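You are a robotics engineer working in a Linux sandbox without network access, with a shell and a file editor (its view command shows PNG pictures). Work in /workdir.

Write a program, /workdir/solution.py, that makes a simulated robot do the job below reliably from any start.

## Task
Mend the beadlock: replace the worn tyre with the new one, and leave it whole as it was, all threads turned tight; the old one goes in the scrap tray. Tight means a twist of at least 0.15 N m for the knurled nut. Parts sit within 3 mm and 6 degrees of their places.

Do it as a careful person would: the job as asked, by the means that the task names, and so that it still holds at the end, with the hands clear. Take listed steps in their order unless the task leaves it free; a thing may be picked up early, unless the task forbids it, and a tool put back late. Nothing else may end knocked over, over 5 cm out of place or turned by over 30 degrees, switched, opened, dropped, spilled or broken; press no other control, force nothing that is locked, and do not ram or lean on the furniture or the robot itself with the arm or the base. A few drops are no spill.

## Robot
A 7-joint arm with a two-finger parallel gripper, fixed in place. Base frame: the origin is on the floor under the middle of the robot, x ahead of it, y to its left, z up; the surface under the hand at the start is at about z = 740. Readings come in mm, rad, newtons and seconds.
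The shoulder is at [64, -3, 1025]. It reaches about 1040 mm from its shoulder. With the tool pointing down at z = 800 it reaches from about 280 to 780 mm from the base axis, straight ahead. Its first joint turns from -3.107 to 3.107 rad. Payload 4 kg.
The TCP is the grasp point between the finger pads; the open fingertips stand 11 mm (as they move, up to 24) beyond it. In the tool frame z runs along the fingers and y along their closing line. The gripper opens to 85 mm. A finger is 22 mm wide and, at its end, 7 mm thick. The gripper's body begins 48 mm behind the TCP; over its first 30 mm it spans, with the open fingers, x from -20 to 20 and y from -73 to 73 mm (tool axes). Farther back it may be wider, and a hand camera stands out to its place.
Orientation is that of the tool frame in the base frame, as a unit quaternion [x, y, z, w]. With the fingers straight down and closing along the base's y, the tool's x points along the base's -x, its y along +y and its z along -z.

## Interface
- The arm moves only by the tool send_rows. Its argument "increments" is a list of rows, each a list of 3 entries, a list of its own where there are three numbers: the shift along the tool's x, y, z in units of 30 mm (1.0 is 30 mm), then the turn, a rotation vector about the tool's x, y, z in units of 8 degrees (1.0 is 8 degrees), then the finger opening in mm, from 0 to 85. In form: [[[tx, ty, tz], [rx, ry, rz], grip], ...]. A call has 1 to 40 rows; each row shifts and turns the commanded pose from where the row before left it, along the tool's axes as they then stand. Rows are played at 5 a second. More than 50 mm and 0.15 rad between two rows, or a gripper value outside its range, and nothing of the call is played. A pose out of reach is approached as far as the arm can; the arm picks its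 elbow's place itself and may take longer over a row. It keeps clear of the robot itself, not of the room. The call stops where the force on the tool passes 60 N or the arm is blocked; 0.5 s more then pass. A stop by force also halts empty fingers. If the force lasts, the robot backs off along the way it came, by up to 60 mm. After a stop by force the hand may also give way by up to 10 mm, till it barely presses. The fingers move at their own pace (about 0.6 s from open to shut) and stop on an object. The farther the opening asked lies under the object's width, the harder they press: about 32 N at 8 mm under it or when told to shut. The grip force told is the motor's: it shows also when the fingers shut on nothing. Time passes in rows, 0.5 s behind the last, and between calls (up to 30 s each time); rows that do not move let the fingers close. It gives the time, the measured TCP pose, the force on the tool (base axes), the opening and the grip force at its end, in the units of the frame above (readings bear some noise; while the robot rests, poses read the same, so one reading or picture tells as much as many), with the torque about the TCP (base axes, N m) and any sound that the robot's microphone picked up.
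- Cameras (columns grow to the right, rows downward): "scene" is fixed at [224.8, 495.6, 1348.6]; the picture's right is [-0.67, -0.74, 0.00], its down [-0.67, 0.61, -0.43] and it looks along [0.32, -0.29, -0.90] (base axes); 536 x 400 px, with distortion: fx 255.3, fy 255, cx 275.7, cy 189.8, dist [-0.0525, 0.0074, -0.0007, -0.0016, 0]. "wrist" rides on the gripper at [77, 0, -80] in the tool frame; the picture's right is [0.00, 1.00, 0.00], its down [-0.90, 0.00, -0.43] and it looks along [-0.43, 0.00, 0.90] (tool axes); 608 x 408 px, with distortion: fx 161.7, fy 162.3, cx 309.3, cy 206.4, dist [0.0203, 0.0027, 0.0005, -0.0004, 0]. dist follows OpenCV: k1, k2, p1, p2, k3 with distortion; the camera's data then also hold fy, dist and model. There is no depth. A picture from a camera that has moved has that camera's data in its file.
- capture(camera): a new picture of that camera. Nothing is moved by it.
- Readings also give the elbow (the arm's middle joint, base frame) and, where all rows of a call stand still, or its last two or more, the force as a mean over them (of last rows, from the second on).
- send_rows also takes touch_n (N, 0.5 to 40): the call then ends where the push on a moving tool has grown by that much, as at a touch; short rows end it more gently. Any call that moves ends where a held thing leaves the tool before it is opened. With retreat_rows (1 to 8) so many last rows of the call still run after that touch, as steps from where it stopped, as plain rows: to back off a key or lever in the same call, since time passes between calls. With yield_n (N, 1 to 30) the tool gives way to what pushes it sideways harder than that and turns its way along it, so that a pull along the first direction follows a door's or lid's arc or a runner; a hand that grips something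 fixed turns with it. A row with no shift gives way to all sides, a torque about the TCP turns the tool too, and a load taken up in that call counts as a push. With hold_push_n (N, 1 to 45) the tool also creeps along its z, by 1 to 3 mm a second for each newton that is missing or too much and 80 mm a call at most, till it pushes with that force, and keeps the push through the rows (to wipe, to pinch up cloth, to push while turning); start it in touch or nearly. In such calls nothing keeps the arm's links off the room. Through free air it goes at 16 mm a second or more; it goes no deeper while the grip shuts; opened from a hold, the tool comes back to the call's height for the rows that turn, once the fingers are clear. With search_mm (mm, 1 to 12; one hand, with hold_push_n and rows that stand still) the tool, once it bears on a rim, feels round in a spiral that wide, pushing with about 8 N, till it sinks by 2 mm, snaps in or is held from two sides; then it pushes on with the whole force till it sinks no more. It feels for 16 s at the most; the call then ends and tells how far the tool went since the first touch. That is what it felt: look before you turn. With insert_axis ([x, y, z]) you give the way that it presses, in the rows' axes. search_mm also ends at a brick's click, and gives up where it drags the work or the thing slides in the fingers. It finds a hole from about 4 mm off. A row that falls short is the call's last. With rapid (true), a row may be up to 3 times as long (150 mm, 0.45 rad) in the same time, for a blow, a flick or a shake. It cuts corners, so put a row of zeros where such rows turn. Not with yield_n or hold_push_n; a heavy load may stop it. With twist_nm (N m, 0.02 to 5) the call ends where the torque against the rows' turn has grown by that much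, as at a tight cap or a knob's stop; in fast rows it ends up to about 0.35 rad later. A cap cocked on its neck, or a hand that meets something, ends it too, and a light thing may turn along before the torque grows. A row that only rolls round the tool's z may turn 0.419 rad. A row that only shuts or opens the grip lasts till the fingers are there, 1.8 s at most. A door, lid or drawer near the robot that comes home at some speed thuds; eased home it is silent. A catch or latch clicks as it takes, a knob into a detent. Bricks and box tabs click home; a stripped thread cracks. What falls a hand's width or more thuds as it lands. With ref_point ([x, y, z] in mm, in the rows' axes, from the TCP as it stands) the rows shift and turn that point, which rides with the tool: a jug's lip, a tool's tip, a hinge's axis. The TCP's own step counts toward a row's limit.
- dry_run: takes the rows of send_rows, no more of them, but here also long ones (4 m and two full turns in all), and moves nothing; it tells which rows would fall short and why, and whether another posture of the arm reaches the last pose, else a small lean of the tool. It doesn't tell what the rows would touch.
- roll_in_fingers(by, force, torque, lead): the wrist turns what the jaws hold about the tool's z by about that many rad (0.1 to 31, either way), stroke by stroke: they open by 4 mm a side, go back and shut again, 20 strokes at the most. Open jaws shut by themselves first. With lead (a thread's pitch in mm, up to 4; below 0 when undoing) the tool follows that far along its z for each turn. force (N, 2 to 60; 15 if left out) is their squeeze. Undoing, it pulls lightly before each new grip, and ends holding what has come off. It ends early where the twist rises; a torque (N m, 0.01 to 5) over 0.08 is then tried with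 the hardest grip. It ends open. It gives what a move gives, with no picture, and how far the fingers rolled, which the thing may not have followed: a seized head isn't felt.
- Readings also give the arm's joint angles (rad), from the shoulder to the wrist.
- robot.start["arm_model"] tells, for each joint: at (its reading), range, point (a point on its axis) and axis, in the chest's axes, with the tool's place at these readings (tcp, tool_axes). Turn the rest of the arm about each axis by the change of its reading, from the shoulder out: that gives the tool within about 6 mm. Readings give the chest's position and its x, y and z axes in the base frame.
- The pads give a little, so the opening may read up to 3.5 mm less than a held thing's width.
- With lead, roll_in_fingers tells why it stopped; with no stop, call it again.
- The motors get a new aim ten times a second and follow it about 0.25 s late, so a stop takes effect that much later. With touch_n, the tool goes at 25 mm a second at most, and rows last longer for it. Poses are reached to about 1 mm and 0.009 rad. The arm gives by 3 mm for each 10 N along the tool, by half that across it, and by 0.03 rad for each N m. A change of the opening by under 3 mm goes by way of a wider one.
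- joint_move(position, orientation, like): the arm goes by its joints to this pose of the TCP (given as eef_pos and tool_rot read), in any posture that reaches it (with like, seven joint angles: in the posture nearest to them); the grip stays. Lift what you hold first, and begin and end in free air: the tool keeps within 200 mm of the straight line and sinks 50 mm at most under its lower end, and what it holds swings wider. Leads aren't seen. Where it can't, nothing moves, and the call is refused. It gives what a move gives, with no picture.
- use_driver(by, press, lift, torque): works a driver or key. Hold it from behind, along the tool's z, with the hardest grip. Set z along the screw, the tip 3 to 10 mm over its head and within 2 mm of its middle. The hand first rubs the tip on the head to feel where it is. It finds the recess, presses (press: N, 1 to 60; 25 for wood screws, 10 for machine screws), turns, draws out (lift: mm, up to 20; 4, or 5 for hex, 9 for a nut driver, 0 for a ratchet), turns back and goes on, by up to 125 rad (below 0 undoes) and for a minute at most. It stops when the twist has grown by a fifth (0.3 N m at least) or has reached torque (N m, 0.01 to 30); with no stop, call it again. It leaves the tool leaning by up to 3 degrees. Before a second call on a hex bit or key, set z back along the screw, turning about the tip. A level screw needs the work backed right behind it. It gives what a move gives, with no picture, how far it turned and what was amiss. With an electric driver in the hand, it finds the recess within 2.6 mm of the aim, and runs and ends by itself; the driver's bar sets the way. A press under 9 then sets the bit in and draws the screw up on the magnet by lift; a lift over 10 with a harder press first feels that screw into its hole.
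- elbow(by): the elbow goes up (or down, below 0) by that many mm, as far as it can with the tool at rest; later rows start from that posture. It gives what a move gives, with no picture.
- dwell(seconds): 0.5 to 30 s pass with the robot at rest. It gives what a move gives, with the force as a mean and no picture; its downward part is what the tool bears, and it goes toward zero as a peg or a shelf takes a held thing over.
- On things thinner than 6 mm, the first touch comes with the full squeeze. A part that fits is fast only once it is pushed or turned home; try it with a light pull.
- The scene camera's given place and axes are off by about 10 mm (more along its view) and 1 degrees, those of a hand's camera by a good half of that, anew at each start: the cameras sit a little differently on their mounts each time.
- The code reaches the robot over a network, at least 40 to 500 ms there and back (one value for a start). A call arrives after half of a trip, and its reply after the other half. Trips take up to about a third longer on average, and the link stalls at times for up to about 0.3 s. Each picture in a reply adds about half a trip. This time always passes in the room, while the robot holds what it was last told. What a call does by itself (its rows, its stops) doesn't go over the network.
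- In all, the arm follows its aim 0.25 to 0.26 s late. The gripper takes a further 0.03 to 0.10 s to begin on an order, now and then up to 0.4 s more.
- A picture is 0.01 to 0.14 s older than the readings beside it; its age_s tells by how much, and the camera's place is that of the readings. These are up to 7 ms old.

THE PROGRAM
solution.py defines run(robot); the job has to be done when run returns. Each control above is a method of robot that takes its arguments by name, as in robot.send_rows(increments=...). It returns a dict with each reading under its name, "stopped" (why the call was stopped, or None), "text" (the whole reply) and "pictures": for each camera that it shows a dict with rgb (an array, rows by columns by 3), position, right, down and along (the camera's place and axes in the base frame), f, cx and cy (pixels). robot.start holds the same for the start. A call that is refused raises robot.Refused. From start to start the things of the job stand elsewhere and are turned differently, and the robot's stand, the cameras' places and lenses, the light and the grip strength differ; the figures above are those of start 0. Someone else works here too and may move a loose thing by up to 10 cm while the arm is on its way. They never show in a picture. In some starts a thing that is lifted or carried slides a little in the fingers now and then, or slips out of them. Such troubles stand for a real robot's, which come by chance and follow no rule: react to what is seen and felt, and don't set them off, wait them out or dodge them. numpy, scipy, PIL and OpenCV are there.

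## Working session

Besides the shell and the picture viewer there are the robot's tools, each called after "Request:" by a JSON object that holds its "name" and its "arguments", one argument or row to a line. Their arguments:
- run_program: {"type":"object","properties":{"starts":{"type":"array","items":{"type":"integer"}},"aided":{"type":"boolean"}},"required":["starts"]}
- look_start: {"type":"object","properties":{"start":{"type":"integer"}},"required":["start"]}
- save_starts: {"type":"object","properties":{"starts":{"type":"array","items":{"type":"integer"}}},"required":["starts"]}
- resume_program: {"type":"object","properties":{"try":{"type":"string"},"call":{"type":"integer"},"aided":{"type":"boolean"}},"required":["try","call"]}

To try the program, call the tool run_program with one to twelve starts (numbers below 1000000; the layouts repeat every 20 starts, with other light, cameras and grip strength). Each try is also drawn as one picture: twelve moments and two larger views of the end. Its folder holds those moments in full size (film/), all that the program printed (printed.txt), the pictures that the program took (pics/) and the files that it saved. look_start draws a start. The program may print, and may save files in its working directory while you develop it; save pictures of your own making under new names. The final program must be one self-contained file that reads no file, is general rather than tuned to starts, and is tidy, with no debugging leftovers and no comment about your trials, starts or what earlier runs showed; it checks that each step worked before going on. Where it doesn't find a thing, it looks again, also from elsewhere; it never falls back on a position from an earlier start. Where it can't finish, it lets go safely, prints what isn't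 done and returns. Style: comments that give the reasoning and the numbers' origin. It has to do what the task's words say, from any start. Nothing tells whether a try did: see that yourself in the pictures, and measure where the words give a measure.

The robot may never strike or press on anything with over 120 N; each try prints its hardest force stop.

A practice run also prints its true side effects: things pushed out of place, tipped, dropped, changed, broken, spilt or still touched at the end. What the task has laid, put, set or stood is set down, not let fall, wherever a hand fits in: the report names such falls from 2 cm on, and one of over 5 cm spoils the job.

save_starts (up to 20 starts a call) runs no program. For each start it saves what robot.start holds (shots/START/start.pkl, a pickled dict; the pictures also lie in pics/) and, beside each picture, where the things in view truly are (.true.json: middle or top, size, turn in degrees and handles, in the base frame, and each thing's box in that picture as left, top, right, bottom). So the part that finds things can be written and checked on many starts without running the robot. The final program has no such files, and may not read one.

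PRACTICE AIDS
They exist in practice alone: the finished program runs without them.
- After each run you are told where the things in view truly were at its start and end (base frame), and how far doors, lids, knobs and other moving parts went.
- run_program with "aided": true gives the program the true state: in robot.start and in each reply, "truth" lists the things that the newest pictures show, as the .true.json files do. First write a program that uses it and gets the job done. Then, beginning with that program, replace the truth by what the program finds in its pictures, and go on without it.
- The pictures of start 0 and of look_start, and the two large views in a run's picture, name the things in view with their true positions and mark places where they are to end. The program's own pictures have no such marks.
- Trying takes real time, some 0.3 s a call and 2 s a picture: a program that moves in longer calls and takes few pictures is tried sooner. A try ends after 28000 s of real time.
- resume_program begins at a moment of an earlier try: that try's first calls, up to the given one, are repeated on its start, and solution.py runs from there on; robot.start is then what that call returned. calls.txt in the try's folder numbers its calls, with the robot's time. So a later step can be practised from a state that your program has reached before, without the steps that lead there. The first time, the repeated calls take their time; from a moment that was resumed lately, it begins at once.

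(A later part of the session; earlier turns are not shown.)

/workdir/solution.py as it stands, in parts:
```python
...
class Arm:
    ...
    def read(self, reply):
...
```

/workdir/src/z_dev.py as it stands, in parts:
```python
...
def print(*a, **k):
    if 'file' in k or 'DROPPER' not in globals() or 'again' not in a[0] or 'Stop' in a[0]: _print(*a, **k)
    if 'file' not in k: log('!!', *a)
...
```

View /tmp/a.png

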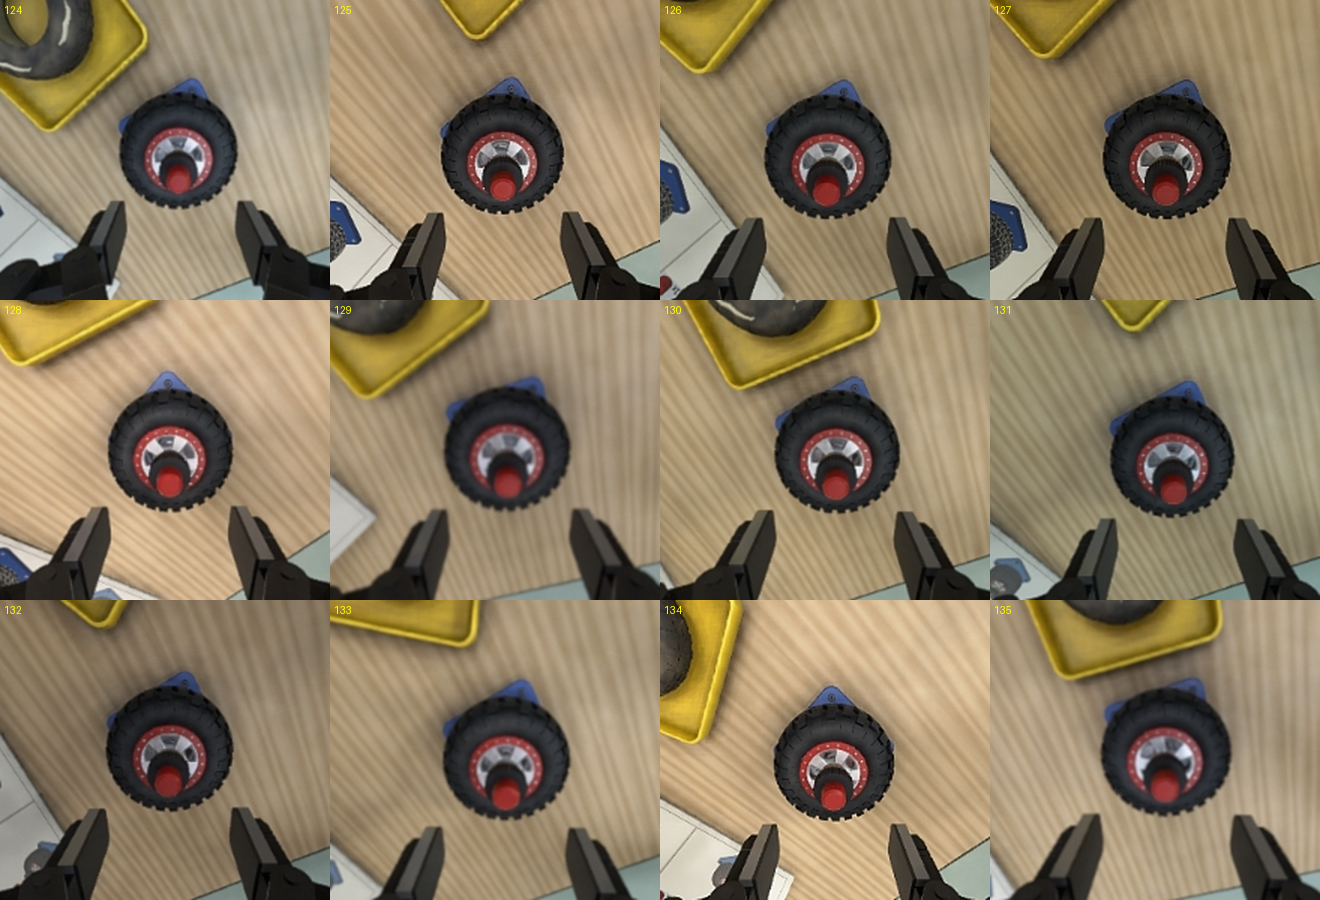

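View /workdir/runs/071_start129/film.png

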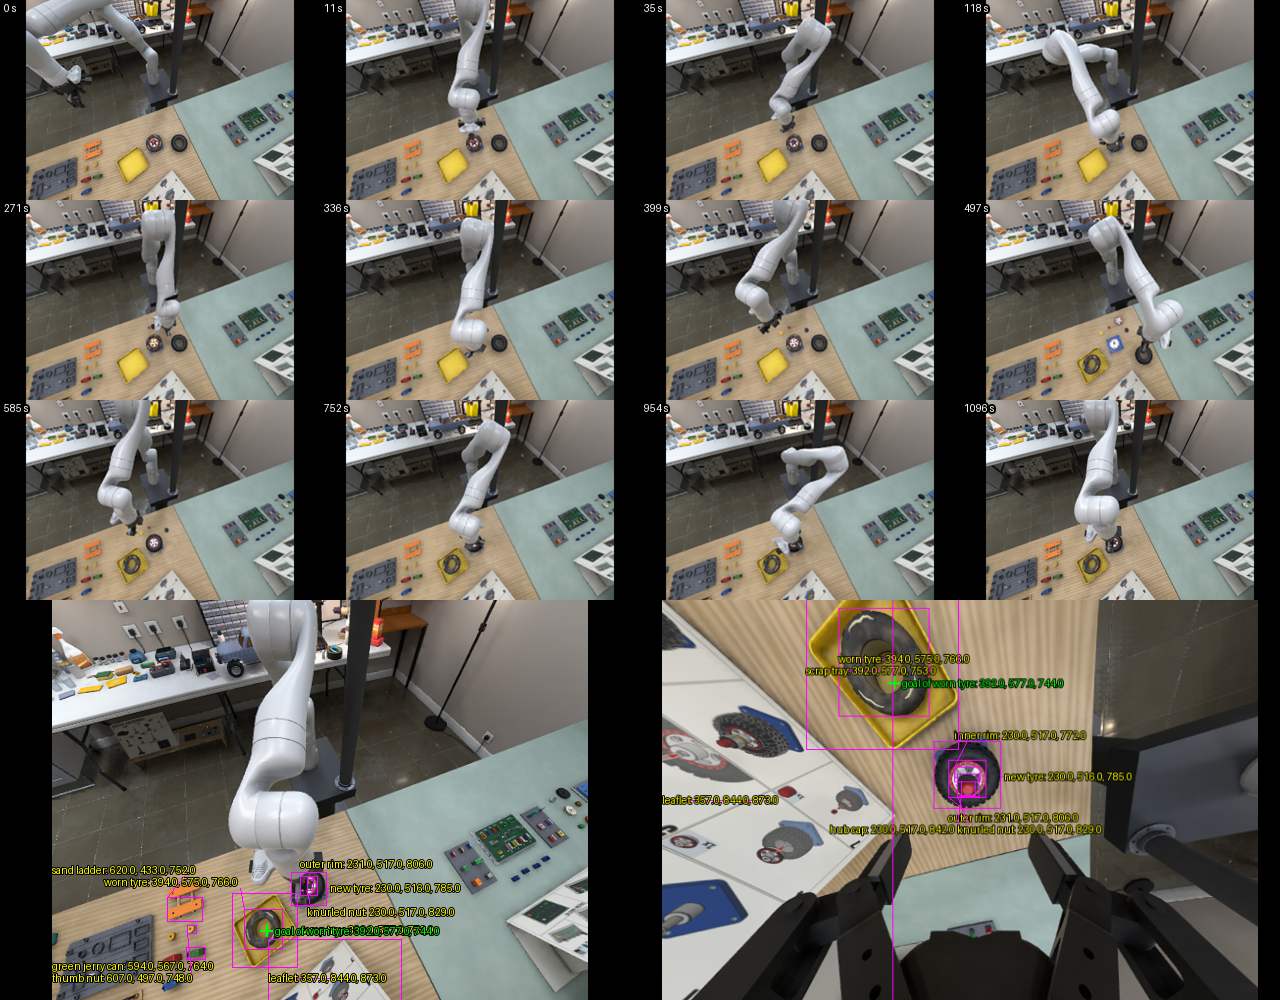

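```bash
cd /workdir && cmp solution.py old/final_v3.py && echo same && wc -l solution.py && python3 -c "import ast;ast.parse(open('solution.py').read());print('ok')" && grep -n -i -E "open\(|pickle|truth|start ?[0-9]+|runs/|debug|TODO|imwrite|np\.save" solution.py | head -20
```

```text
same
1541 solution.py
ok
826:    def in_the_open(self, place):
1238:            if self.bench.on_wheel(place) or self.bench.in_the_open(place):
```

```bash
cd /workdir && ls runs/071 && ls runs/071/* | head -60
```

```text
ls: cannot access 'runs/071': No such file or directory
```

```bash
cd /workdir && ls; ls runs | tail -30
```

```text
__pycache__
a.py
b.py
base.py
c.py
cal.py
cal_body.py
crop.py
d.py
ds.py
dv.py
e.py
e1.py
ev.py
f.py
geo.py
lg.sh
mk.sh
old
ov.py
pics
pose.py
pre.py
runs
rv.py
shots
skel.py
solution.py
src
st.py
start0
sv.py
tile.py
tr.py
tt.py
v
z.py
067_start114
067_start115
067_start116
067_start117
067_start118
067_start119
067_start120
067_start121
067_start122
067_start123
068_start120
069_start113
069_start120
069_start121
070_start103
070_start107
070_start113
070_start121
071_start124
071_start125
071_start126
071_start127
071_start128
071_start129
071_start130
071_start131
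071_start132
071_start133
071_start134
071_start135
```

```bash
cd /workdir && for s in $(seq 124 135); do echo "=== $s"; cat runs/071_start$s/printed.txt | cut -c1-220; done; ls runs/071_start129
```

```text
=== 124
The nut bears a twist of 0.42 N m.
The new tyre is on, the wheel is whole and tight, the worn tyre is in the tray.
=== 125
The nut bears a twist of 0.40 N m.
The new tyre is on, the wheel is whole and tight, the worn tyre is in the tray.
=== 126
The nut bears a twist of 0.23 N m.
The new tyre is on, the wheel is whole and tight, the worn tyre is in the tray.
=== 127
The nut bears a twist of 0.23 N m.
hub cap: it did not snap on; trying again
The new tyre is on, the wheel is whole and tight, the worn tyre is in the tray.
=== 128
The nut bears a twist of 0.49 N m.
The new tyre is on, the wheel is whole and tight, the worn tyre is in the tray.
=== 129
brass weight: it slipped out of the fingers; trying again
brass weight: it lies badly; laying it flat
new tyre: the jaws closed to 0 mm; trying again
The nut bears a twist of 0.27 N m.
hub cap: it did not snap on; trying again
The new tyre is on, the wheel is whole and tight, the worn tyre is in the tray.
=== 130
The nut bears a twist of 0.32 N m.
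The new tyre is on, the wheel is whole and tight, the worn tyre is in the tray.
=== 131
The nut bears a twist of 0.53 N m.
The new tyre is on, the wheel is whole and tight, the worn tyre is in the tray.
=== 132
The nut bears a twist of 0.28 N m.
The new tyre is on, the wheel is whole and tight, the worn tyre is in the tray.
=== 133
brass weight: it slipped out of the fingers; trying again
worn tyre: it slipped out of the fingers; trying again
The nut bears a twist of 0.24 N m.
The new tyre is on, the wheel is whole and tight, the worn tyre is in the tray.
=== 134
knurled nut: it slipped out of the fingers; trying again
The nut bears a twist of 0.25 N m.
The new tyre is on, the wheel is whole and tight, the worn tyre is in the tray.
=== 135
new tyre: it slipped out of the fingers; trying again
The nut bears a twist of 0.34 N m.
The new tyre is on, the wheel is whole and tight, the worn tyre is in the tray.
calls.txt
film
film.png
pics
printed.txt
solution.py
```

```bash
cd /workdir && sed -n 1,520p solution.py
```

```text
"""Mend the beadlock wheel: take the stack apart, change the tyre, build it up again.

The wheel stands on a threaded spindle.  From the top: hub cap (snapped on),
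knurled nut (threaded), brass weight, outer rim, tyre, inner rim (all loose).
Lengths are in mm, angles in rad, forces in N, and places in the base frame.
"""
from collections import defaultdict, namedtuple
from contextlib import suppress

import cv2
import numpy as np
from scipy import ndimage
from scipy.optimize import least_squares
from scipy.spatial.transform import Rotation

# ---------------------------------------------------------------- the things
# Heights and diameters are the parts' own dimensions; they say nothing about
# where anything stands, which always comes from the pictures.
TABLE = 740.0                 # given with the task
SPINDLE_TOP = TABLE + 105.0
RING_Z = TABLE + 68.0         # upper face of the outer rim's red ring, on the wheel

# outline: (radius, height) of the circles whose hull is the part's silhouette.
# hole: radius of the opening in its upper face, or in the rim's ring.
# seat: height of its underside on the wheel.
# hold: TCP above its underside.  The fingertips reach 23 to 24 mm beyond the
#   TCP, so that they end 1 mm above the table.  On the rim they hold the hub, and
#   on the cap they stay 3 mm up, or else the nut would take the push that snaps it.
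# width: what the jaws read on it.  opening: the jaws' gap for passing over it.
# aside, lean: a tyre is 104 mm across and the jaws open to 85, so they pinch its
#   wall, off its middle, and lean outward to keep the hand off the spindle.
# slide: how far it can sink in the fingers and still hang there; the pads cover
#   10 mm of the small parts and 21 of a tyre.
Part = namedtuple('Part', 'name colour outline hole seat hold width opening aside lean slide',
                  defaults=(0.0, 0.0, 10.0))
CAP = Part('hub cap', 'red', ((8.5, 0), (8.5, 11), (7, 13)), 0, TABLE + 96, 27.5, 17, 40)
NUT = Part('knurled nut', 'dark', ((15, 0), (15, 11)), 3.3, TABLE + 84, 25.0, 29.5, 46)
WEIGHT = Part('brass weight', 'yellow', ((13, 0), (13, 7)), 3.3, TABLE + 77, 25.0, 25.5, 44)
RIM = Part('outer rim', 'red', ((29, 10), (29, 13)), 22.7, TABLE + 55, 36.0, 20, 33)
NEW = Part('new tyre', 'dark', ((44, 1), (50, 6), (52, 13), (52, 31), (50, 38), (44, 43)),
           26, TABLE + 23, 45.5, 31.5, 48, 42.3, np.radians(15), 18.0)
WORN = NEW._replace(name='worn tyre')
# Upside down, the rim stands on its hub and shows its bare barrel, which the jaws span.
UPTURNED_RIM = RIM._replace(colour='metal', outline=((29, 9), (29, 12), (25.5, 22)), hole=3.3,
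                            width=51, opening=70)
SMALL = (CAP, NUT, WEIGHT)             # the jaws span these
THREAD_START = NUT.seat + 6.5          # the nut's underside when it first meets the thread
TIGHT = 0.15                           # N m on the nut, given with the task
TRAY_SIZE = np.array([150.0, 136.0])   # outer size at the lip
TRAY_FLOOR, TRAY_LIP = TABLE + 4.0, TABLE + 26.0

SHOULDER, SHOULDER_Z = np.array([64.0, -3.0]), 1025.0      # given with the task
CAMERA_OUT = 77.0                      # the hand camera's place along the tool's x
TIP_BACK, TIP_OVER = np.radians([-50, 70])     # any farther, camera or wrist meet the table
CARRY = TABLE + 165.0                  # TCP height at which a held tyre clears the spindle by 14
UP, UPRIGHT = np.array([0.0, 0.0, 1.0]), (0.0, 0.0)

# A part's middle, and the height of its underside.  One that has fallen may be
# tilted about its middle from there, so that its top points along `axis`.
Place = namedtuple('Place', 'xy base axis', defaults=(UP,))


def at(xy, z):
    return np.array([xy[0], xy[1], z], float)


def heading(angle):
    return np.stack([np.cos(angle), np.sin(angle)], -1)


def bearing(xy):
    """Direction of a place as seen from the shoulder."""
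    return float(np.arctan2(xy[1] - SHOULDER[1], xy[0] - SHOULDER[0]))


def wrap(angle):
    return (angle + np.pi) % (2 * np.pi) - np.pi


def gap(a, b):
    return float(np.hypot(a[0] - b[0], a[1] - b[1]))


def unit(v):
    return v / np.maximum(np.linalg.norm(v, axis=-1, keepdims=True), 1e-9)


def radius(part):
    return max(r for r, _ in part.outline)


def height(part):
    return max(z for _, z in part.outline)


def centre_of(part, place):
    return at(place.xy, place.base + height(part) / 2)


def half_height(part, axis):
    """How far the part reaches above and below its middle when it is tilted."""
    return (radius(part) * np.hypot(axis[..., 0], axis[..., 1])
            + height(part) / 2 * np.abs(axis[..., 2]))


def fingertip(width):
    """How far the fingertips stand beyond the TCP: 24 mm shut, 11 mm wide open."""
    return float(np.interp(width, [17, 30, 45, 60, 85], [24.2, 23.4, 21.8, 18.9, 11.0]))


def tool_axes(yaw, tilt=UPRIGHT):
    """Fingers down with the camera's side towards `yaw`, then tilted about the tool's x and y.

    The first tilt leans the hand towards its +y; the second raises the camera's side.
    """
    c, s = np.cos(yaw), np.sin(yaw)
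    upright = np.array([[c, s, 0], [s, -c, 0], [0, 0, -1.0]])
    return upright @ Rotation.from_rotvec([*tilt, 0]).as_matrix()


def grip_pose(part, place, yaw, pitch=0.0):
    """The TCP's place and the hand's tilt when it holds the part at that place.

    With the hand tipped by `pitch`, the pads' lowest corners stay over the part's middle.
    """
    tipped = unit(np.cross(UP, place.axis)) * np.arccos(place.axis[2])
    offset = at(part.aside * heading(yaw - np.pi / 2) - 14 * np.sin(pitch) * heading(yaw),
                part.hold - height(part) / 2)
    return (centre_of(part, place) + Rotation.from_rotvec(tipped).apply(offset),
            (tipped @ tool_axes(yaw))[:2] + [part.lean, pitch])


def hover_point(tcp, axes):
    """Back along the fingers to carrying height; a hand that is tilted far needs more."""
    back = np.clip((CARRY - tcp[2]) / -axes[2, 2], 45, 130)
    return at(tcp - back * axes[:, 2], CARRY if axes[2, 2] < -0.96 else CARRY + 40)


# -------------------------------------------------------------------- seeing
def stated_pose(picture):
    axes = np.array([picture['right'], picture['down'], picture['along']], float).T
    return np.array(picture['position'], float), Rotation.from_matrix(axes).as_matrix()


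def pick(image, uv):
    """The image's values between its pixels, and 0 outside it; uv is (rows, columns, 2)."""
    uv = np.clip(uv, -1e4, 1e4).astype(np.float32)
    return cv2.remap(image, uv[..., 0], uv[..., 1], cv2.INTER_LINEAR)


class View:
    """A picture with the lens and the pose of the camera that took it."""

    def __init__(self, picture, position, axes):
        self.rgb = picture['rgb'].astype(np.float32)
        self.lens = np.array([[picture['f'], 0, picture['cx']],
                              [0, picture.get('fy', picture['f']), picture['cy']], [0, 0, 1.0]])
        self.dist = np.array(picture.get('dist', np.zeros(5)), float)
        self.nominal = position, axes
        self.position, self.axes = position, axes
        self.clear = np.ones(self.rgb.shape[:2], np.float32)   # 0 where the hand is in the way

    def correct(self, error):
        """Apply the mount's error: three shifts and three turns, in the camera's axes."""
        position, axes = self.nominal
        self.position = position + axes @ error[:3]
        self.axes = axes @ Rotation.from_rotvec(error[3:6]).as_matrix()

    def project(self, points):
        d = (np.asarray(points, float) - self.position) @ self.axes
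        depth = np.maximum(d[..., 2], 1e-3)
        x, y = d[..., 0] / depth, d[..., 1] / depth
        k1, k2, p1, p2, k3 = self.dist
        r2 = np.minimum(x * x + y * y, 6.0)     # the polynomial only holds within the picture
        k = 1 + r2 * (k1 + r2 * (k2 + r2 * k3))
        x, y = (x * k + 2 * p1 * x * y + p2 * (r2 + 2 * np.minimum(x * x, 6.0)),
                y * k + 2 * p2 * x * y + p1 * (r2 + 2 * np.minimum(y * y, 6.0)))
        return np.stack([x, y], -1) * np.diag(self.lens)[:2] + self.lens[:2, 2]

    def onto(self, points, z):
        """Where the sight lines through these points meet the level z."""
        d = points - self.position
        return (self.position + d * ((z - self.position[2]) / d[..., 2:]))[..., :2]

    def sample(self, image, xy, z):
        """The image's values at the places xy (rows, columns, 2) of the level z."""
        return pick(image, self.project(np.dstack([xy, np.full(xy.shape[:2], z)])))

    def share(self, colour, xy, z, inner, outer):
        """How much of a ring at the level z shows this colour, of what is visible of it."""
        ring = xy + np.linspace(inner, outer, 8)[:, None, None] * heading(np.arange(63) / 10)
        clear = self.sample(self.clear, ring, z)
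        return float((self.sample(self.shade[colour], ring, z) * clear).sum()
                     / max(clear.sum(), 40))

    def hide(self, points):
        """Rule out the part of the picture that the hull of these points covers."""
        hull = cv2.convexHull(np.clip(self.project(points), -3000, 3000).astype(np.int32))
        cv2.fillConvexPoly(self.clear, hull, 0)
        cv2.polylines(self.clear, [hull], True, 0, 5)

    def hide_hand(self, position, axes, width):
        """Fingers 22 wide, body 40 by 146 from 48 mm behind the TCP, as the task gives them."""
        half, tip = width / 2, fingertip(width)
        for side in (-1, 1):
            pad = [(12, half, tip), (12, half + 8, tip), (12, half, tip - 40),
                   (12, half + 12, tip - 40)]
            link = [(14, half, tip - 36), (16, half + 22, tip - 36), (20, 75, -48),
                    (20, 75, -70), (20, min(half, 12), -48)]
            body = [(22, 0, -46), (22, 75, -46), (40, 0, -78), (40, 75, -78)]
            for piece in (pad, link, body):
                corners = np.array([(s * x, side * y, z) for x, y, z in piece for s in (-1, 1)])
                self.hide(position + corners @ axes.T)

    def hide_part(self, part, place, margin):
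        turn = heading(np.arange(21) * 0.3)
        self.hide(np.vstack([np.c_[place.xy + (r + margin) * turn, np.full(21, place.base + z)]
                             for r, z in part.outline]))


def grid(centre, half, step):
    ticks = np.arange(-half, half + step / 2, step)
    return np.dstack(np.meshgrid(centre[0] + ticks, centre[1] + ticks))


def band(inner, outer, step):
    """Kernel that takes the mean over a ring."""
    n = int(outer / step) + 1
    r = np.hypot(*np.mgrid[-n:n + 1, -n:n + 1]) * step
    kernel = ((r >= inner) & (r <= outer)).astype(np.float32)
    return kernel / kernel.sum()


def smooth(image, kernel):
    return cv2.filter2D(image, -1, kernel, borderType=cv2.BORDER_CONSTANT)


def ramp(value, low, high):
    return np.clip((value - low) / (high - low), 0, 1).astype(np.float32)


def peaks(score, places, apart, count):
    """The best `count` local maxima, as (score, place)."""
    score, found = score.copy(), []
    for _ in range(count):
        k = np.unravel_index(score.argmax(), score.shape)
        found.append((float(score[k]), places[k]))
        score[np.linalg.norm(places - places[k], axis=2) < apart] = -np.inf
    return found


def shades(rgb, wood):
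    """How much each pixel shows each colour that matters here, from 0 to 1.

    Colours are logarithmic ratios to the table's wood, which takes out the light
    and the camera's colour cast.  Each ramp starts above the wood's own grain and
    shadows and ends at the thing's colour under glare.
    """
    r, g, b = np.moveaxis(np.log((rgb + 8) / (wood + 8)), -1, 0)
    blue = ramp(b - r, 0.7, 1.0) * ramp(b, -0.7, -0.4)
    yellow = ramp(g - b, 0.10, 0.35) * ramp(r - g, 0.35, 0.2) * ramp(r, -0.9, -0.6)
    shining_brass = ramp(g, 0.15, 0.30) * ramp(g - b, -0.15, 0.0) * ramp(r - g, -0.02, -0.08)
    lit_red = ramp(r - g, 0.12, 0.40) * ramp(g - b, 0.45, 0.25) * ramp(r, -1.0, -0.7)
    red = np.maximum(lit_red, ramp(r - g, 0.7, 1.0))               # in shade it is purer
    return {'red': red,
            'metal': np.maximum(red, ramp(b - r, 0.1, 0.3) * ramp(b, -0.45, -0.2) * (1 - blue)),
            'yellow': np.maximum(yellow, shining_brass),
            'dark': ramp(r, -0.30, -0.65) * (1 - blue),
            'blue': blue,
            'white': ((r - g > -0.17) & (g - b < -0.11) & (g > -0.3)).astype(np.float32),
            'wood': ((np.abs(r - g) < 0.10) & (np.abs(g - b) < 0.13)
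                     & (np.abs(g) < 0.5)).astype(np.float32)}


def trace(view, image, points, normals, z, reach):
    """Find the edge within `reach` of each point of the level z, along its normal.

    Returns the edge's distance from each point, and where an edge was seen.
    """
    step = 0.25
    t = np.arange(-reach - 1, reach + 1 + step / 2, step)
    line = points[:, None] + normals[:, None] * t[None, :, None]
    profile = view.sample(image, line, z)
    fall = -ndimage.gaussian_filter1d(profile, 2.5, axis=1, order=1, mode='nearest')
    rows, k = np.arange(len(points)), fall[:, 4:-4].argmax(1) + 4
    before, peak, after = fall[rows, k - 1], fall[rows, k], fall[rows, k + 1]
    seen = (peak > before) & (peak >= after) & (view.sample(view.clear, line, z).min(1) > 0.99)
    if seen.any():
        seen &= peak > max(0.35 * np.median(peak[seen]), 0.005)
    vertex = 0.5 * (before - after) / np.minimum(before - 2 * peak + after, -1e-9)
    return t[k] + step * np.clip(vertex, -1, 1), seen


def silhouette(view, part, xy, base, normals):
    """Points of the part's silhouette as the camera casts it on its middle level."""
    r, z = np.array(part.outline, float).T
    level = base + z.mean()
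    scale = (level - view.position[2]) / (base + z - view.position[2])
    centres = view.position[:2] + np.outer(scale, xy - view.position[:2])
    k = (normals @ centres.T + r * scale).argmax(1)
    return centres[k] + normals * (r * scale)[k, None], level


Fit = namedtuple('Fit', 'xy share swell')


def fit_outline(view, part, xy, base):
    """Slide the part's silhouette onto the edges in the picture.

    share: how much of the visible silhouette lies on an edge, 0 if too little shows.
    swell: how much larger than the part's the radius came out.
    """
    normals = heading(np.linspace(0, 2 * np.pi, 60, endpoint=False))
    design = np.c_[normals, np.ones(len(normals))]
    slack = 0.8 + 0.02 * radius(part)       # knurls and tread blocks roughen the edge
    # Shadows count as somewhat dark too, so dark things are traced by plain brightness.
    image = -np.log(view.rgb[..., 0] + 8) if part.colour == 'dark' else view.shade[part.colour]
    xy, swell, share = np.array(xy, float), 0.0, 0.0
    for reach in (4 * slack, 3 * slack, 2 * slack):
        points, level = silhouette(view, part, xy, base, normals)
        offset, seen = trace(view, image, points, normals, level, reach)
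        if seen.sum() < 20:
            return Fit(xy, 0.0, 0.0)
        shift = least_squares(lambda x: design[seen] @ x - offset[seen], np.zeros(3),
                              loss='cauchy', f_scale=slack / 2).x
        xy, swell = xy + shift[:2], shift[2]
        visible = view.sample(view.clear, points[None], level)[0] > 0.99
        share = np.sum(seen & (np.abs(design @ shift - offset) < slack)) / max(visible.sum(), 40)
    return Fit(xy, float(share), float(swell))


def fits(fit, part):
    return fit.share > 0.5 and abs(fit.swell) < 2 + 0.04 * radius(part)


def find_part(view, part, near, within, shun):
    """The Place of a part that lies flat on the table or in the tray, or None.

    A ring of its colour with none of that colour around it is a candidate; the
    silhouette then has to fit.  White around it would be a print on the leaflet.
    `shun` lists (place, distance) to leave out.
    """
    r = radius(part)
    step, margin = max(1.0, r / 20), 2 + 0.15 * r
    level = TABLE + np.mean([z for _, z in part.outline])
    places = grid(near, within + r + 3 * margin, step)
    clear = view.sample(view.clear, places, level)
    colour = view.sample(view.shade[part.colour], places, level) * clear
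    body, around = band(part.hole + step, r - 1, step), band(r + margin, r + 2.5 * margin, step)
    score = (smooth(colour, body) / np.maximum(smooth(clear, body), 0.7)
             - smooth(colour, around) / np.maximum(smooth(clear, around), 0.3))
    score[np.linalg.norm(places - near, axis=2) > within] = 0
    for place, distance in shun:
        score[np.linalg.norm(places - place, axis=2) < distance] = 0
    for value, xy in peaks(score, places, r, 4):
        if value > 0.4 and view.share('white', xy, level, r + margin, r + 2.5 * margin) < 0.5:
            in_tray = view.share('yellow', xy, level, r + margin, r + 1.5 * margin) > 0.6
            base = TRAY_FLOOR if in_tray else TABLE
            fit = fit_outline(view, part, xy, base)
            if fits(fit, part):
                return Place(fit.xy, base)
    return None


def level_on_spindle(view, part, axis):
    """Height of the underside of a part that is on the spindle, or None.

    The camera has to look from the side.  The part's middle is where the sight
    line through it crosses the spindle's axis.
    """
    distance = gap(axis, view.position)
    away = (axis - view.position[:2]) / distance
    for base in np.arange(part.seat, SPINDLE_TOP, 4):
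        fit = fit_outline(view, part, axis, base)
        miss = fit.xy - axis
        if fits(fit, part) and abs(miss @ [-away[1], away[0]]) < 2.5:
            below = view.position[2] - base - np.mean([z for _, z in part.outline])
            return base + below * (1 - distance / (distance + miss @ away))
    return None


def edge_marks(view, colour, corners, reach):
    """Marks along closed polygons, one per row of `corners`, `reach` pixels to either side.

    Returns each mark's weight, how much of an edge runs along it, and how much of
    the colour shows inside and outside it.  Contrast counts only as far as it is
    greater across the mark than along it, so that a tread's pattern counts little.
    """
    corners = view.project(corners)
    chords = np.roll(corners, -1, 1) - corners
    marks = np.hstack([corners + chords / 4, corners + 3 * chords / 4])
    chords = np.hstack([chords, chords])
    along = unit(chords) * reach
    out = along[..., ::-1] * [1, -1]
    logs = np.log(view.rgb + 8)
    across, lengthwise = [np.abs(pick(logs, marks + d) - pick(logs, marks - d)).max(2)
                          for d in (out, along)]
    edge = np.maximum(across - lengthwise, 0)
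    length = np.linalg.norm(chords, axis=2)
    weight = length / length.sum(1, keepdims=True)
    weight *= pick(view.clear, marks - out) * pick(view.clear, marks + out)
    return (weight, edge / (edge + 0.2),
            pick(view.shade[colour], marks - out), pick(view.shade[colour], marks + out))


def pose_scores(views, part, centres, axes, slack):
    """How well the part's silhouette and its hole fit the views, for many poses at once."""
    r, z = (np.array(part.outline, float) - [0, height(part) / 2]).T
    circle = heading(np.arange(24) * np.pi / 12)
    good = seen = 0
    for view in views:
        distance = np.linalg.norm(centres - view.position, axis=1)[:, None, None]
        reach = np.maximum(slack * view.lens[0, 0] / distance, 1)
        sight = unit(centres - view.position)
        side = unit(np.cross(view.axes[:, 1], sight))
        # The silhouette is where planes through the camera touch the part.
        normals = circle @ np.stack([side, np.cross(sight, side)], 1)
        normals = unit(normals - sight[:, None] * radius(part) / distance)
        axial = normals @ axes[:, :, None]
        radial = normals - axial * axes[:, None]
        k = (axial * z + np.linalg.norm(radial, axis=2, keepdims=True) * r).argmax(2)[..., None]
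        outline = centres[:, None] + z[k] * axes[:, None] + r[k] * unit(radial)
        weight, edge, inside, outside = edge_marks(view, part.colour, outline, reach)
        # Mostly by edges, since the nut may lie on a tyre as dark as itself.
        good += (weight * inside * (0.7 * edge + 0.3 * (1 - outside))).sum(1)
        seen += weight.sum(1)
        if part.hole:                  # it tells the tilt, which a disc's silhouette hardly does
            face = -axes * np.sign(np.sum(axes * sight, 1, keepdims=True))
            side = unit(np.cross(face, sight))
            hole = part.hole * circle @ np.stack([side, np.cross(side, face)], 1)
            hole += (centres + height(part) / 2 * face)[:, None]
            weight, edge, _, outside = edge_marks(view, part.colour, hole, reach)
            good += (weight * edge * outside).sum(1) / 2
            seen += weight.sum(1) / 2
    return good / np.maximum(seen, 0.6 * len(views))


def find_fallen(views, part, cells, ground):
    """The best fitting Place of a part that may lie anyhow, with its score.

    `ground` is the top of what stands on each of the cells, and 0 where the part
    cannot be.  Poses are drawn at random, a third each flat, on edge and between,
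    resting on the table, on that top, or between.  Those with the part's colour,
    and less of it around, are then bettered by ever smaller random steps.
    """
    rng, n, size = np.random.default_rng(0), 200000, radius(part)
    step, spindle = cells[1, 1] - cells[0, 0], ground == SPINDLE_TOP
    odds = np.where(spindle, 50, ground > 0)           # a few cells, but a likely place
    k = np.unravel_index(rng.choice(odds.size, n, p=odds.ravel() / odds.sum()), odds.shape)
    tilt, lift = rng.uniform(-1, 2, (2, n)).clip(0, 1) * [[np.pi / 2], [1]]
    axes = np.c_[np.sin(tilt)[:, None] * heading(rng.uniform(0, 2 * np.pi, n)), np.cos(tilt)]
    lowest = np.where(spindle[k], part.seat, TABLE)
    centres = np.c_[cells[k] + step * rng.uniform(-0.5, 0.5, (n, 2)),
                    lowest + lift * (ground[k] - lowest) + half_height(part, axes)]
    side = unit(np.cross(axes, [0.6, 0.8, 0.01]))
    spokes = np.stack([side, np.cross(axes, side), -side, np.cross(side, axes)], 1)
    around = np.c_[heading(np.arange(4) * np.pi / 2), np.zeros(4)]
    on, off = [sum(pick((view.shade[part.colour] - 0.5) * view.clear,
                        view.project((centres[:, None] + marks).reshape(1000, -1, 3)))
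                   for view in views).reshape(n, 4).sum(1)
               for marks in ((part.hole + size) / 2 * spokes, 1.7 * size * around)]
    best = np.argsort(off / 3 - on)[:20000]
    solid = np.where(spindle, part.seat, ground)
    centres, axes = centres[best], axes[best]
    score = pose_scores(views, part, centres, axes, 0.2 * size)
    for count, spread in ((150, 0.2), (80, 0.15), (40, 0.1), (20, 0.07), (10, 0.04), (5, 0.02)):
        best, tries = np.argsort(-score)[:count], 6000 // count
        noise = rng.normal(size=(2, count, tries, 3)) * rng.uniform(0, spread, (count, tries, 1))
        centres = (centres[best, None] + size * noise[0]).reshape(-1, 3)
        axes = unit(axes[best, None] + 3 * noise[1]).reshape(-1, 3)
        under = ndimage.map_coordinates(solid, ((centres[:, :2] - cells[0, 0]) / step).T[::-1],
                                        order=0)
        possible = (under > 0) & (centres[:, 2] + 0.3 * size > under)      # not inside a thing
        score = pose_scores(views, part, centres, axes, spread * size) * possible
        best = score.reshape(count, tries).argmax(1) + tries * np.arange(count)
        centres, axes, score = centres[best], axes[best], score[best]
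    k = score.argmax()
    axis = axes[k] * np.sign(axes[k, 2])
    if part == CAP and hollow(views, centres[k], axis) > hollow(views, centres[k], -axis):
        axis = -axis
    return Place(centres[k, :2], centres[k, 2] - height(part) / 2, axis), float(score[k])


def hollow(views, centre, end):
    """How much darker this end of the cap is in its middle than around it.

    Face on, the closed end gives about 0 and the open end over 0.45.  An end that
    no view shows counts as in between.
    """
    face = centre + height(CAP) / 2 * end
    view = max(views, key=lambda view: unit(view.position - face) @ end)
    if unit(view.position - face) @ end < 0.15:
        return 0.27
    side = unit(np.cross(end, [0.6, 0.8, 0.01]))
    circle = heading(np.arange(21) * 0.3) @ np.stack([side, np.cross(end, side)])
    rings = pick(view.rgb[..., 0], view.project(face + np.multiply.outer([0.5, 2, 5.5], circle)))
    return 1 - rings[:2].min() / max(np.percentile(rings[2], 30), 1)


Tray = namedtuple('Tray', 'xy angle')      # its middle and the direction of its long side


def find_tray(view, near, within):
    """The yellow tray, or None.

    Pixels that are hidden, or dark like a tyre in the tray, count for nothing.
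    The score is about the share of the tray that shows, less what contradicts it.
    """
    step, level = 2.5, TRAY_LIP - 3
    places = grid(near, within + 115, step)
    clear = view.sample(view.clear, places, level)
    yellow = view.sample(view.shade['yellow'], places, level) * clear
    other = np.maximum(clear - yellow - view.sample(view.shade['dark'], places, level), 0)
    offsets, best, tray = grid((0, 0), 115, step), 0.3, None
    outside = np.linalg.norm(places - near, axis=2) > within
    for angle in np.radians(np.arange(0, 180, 4)):
        sides = np.abs(offsets @ heading(np.array([angle, angle + np.pi / 2])).T)
        beyond = (sides - TRAY_SIZE / 2).max(2)
        inside = (beyond < 0).astype(np.float32)
        edge = ((beyond >= 0) & (beyond < 12)).astype(np.float32)
```

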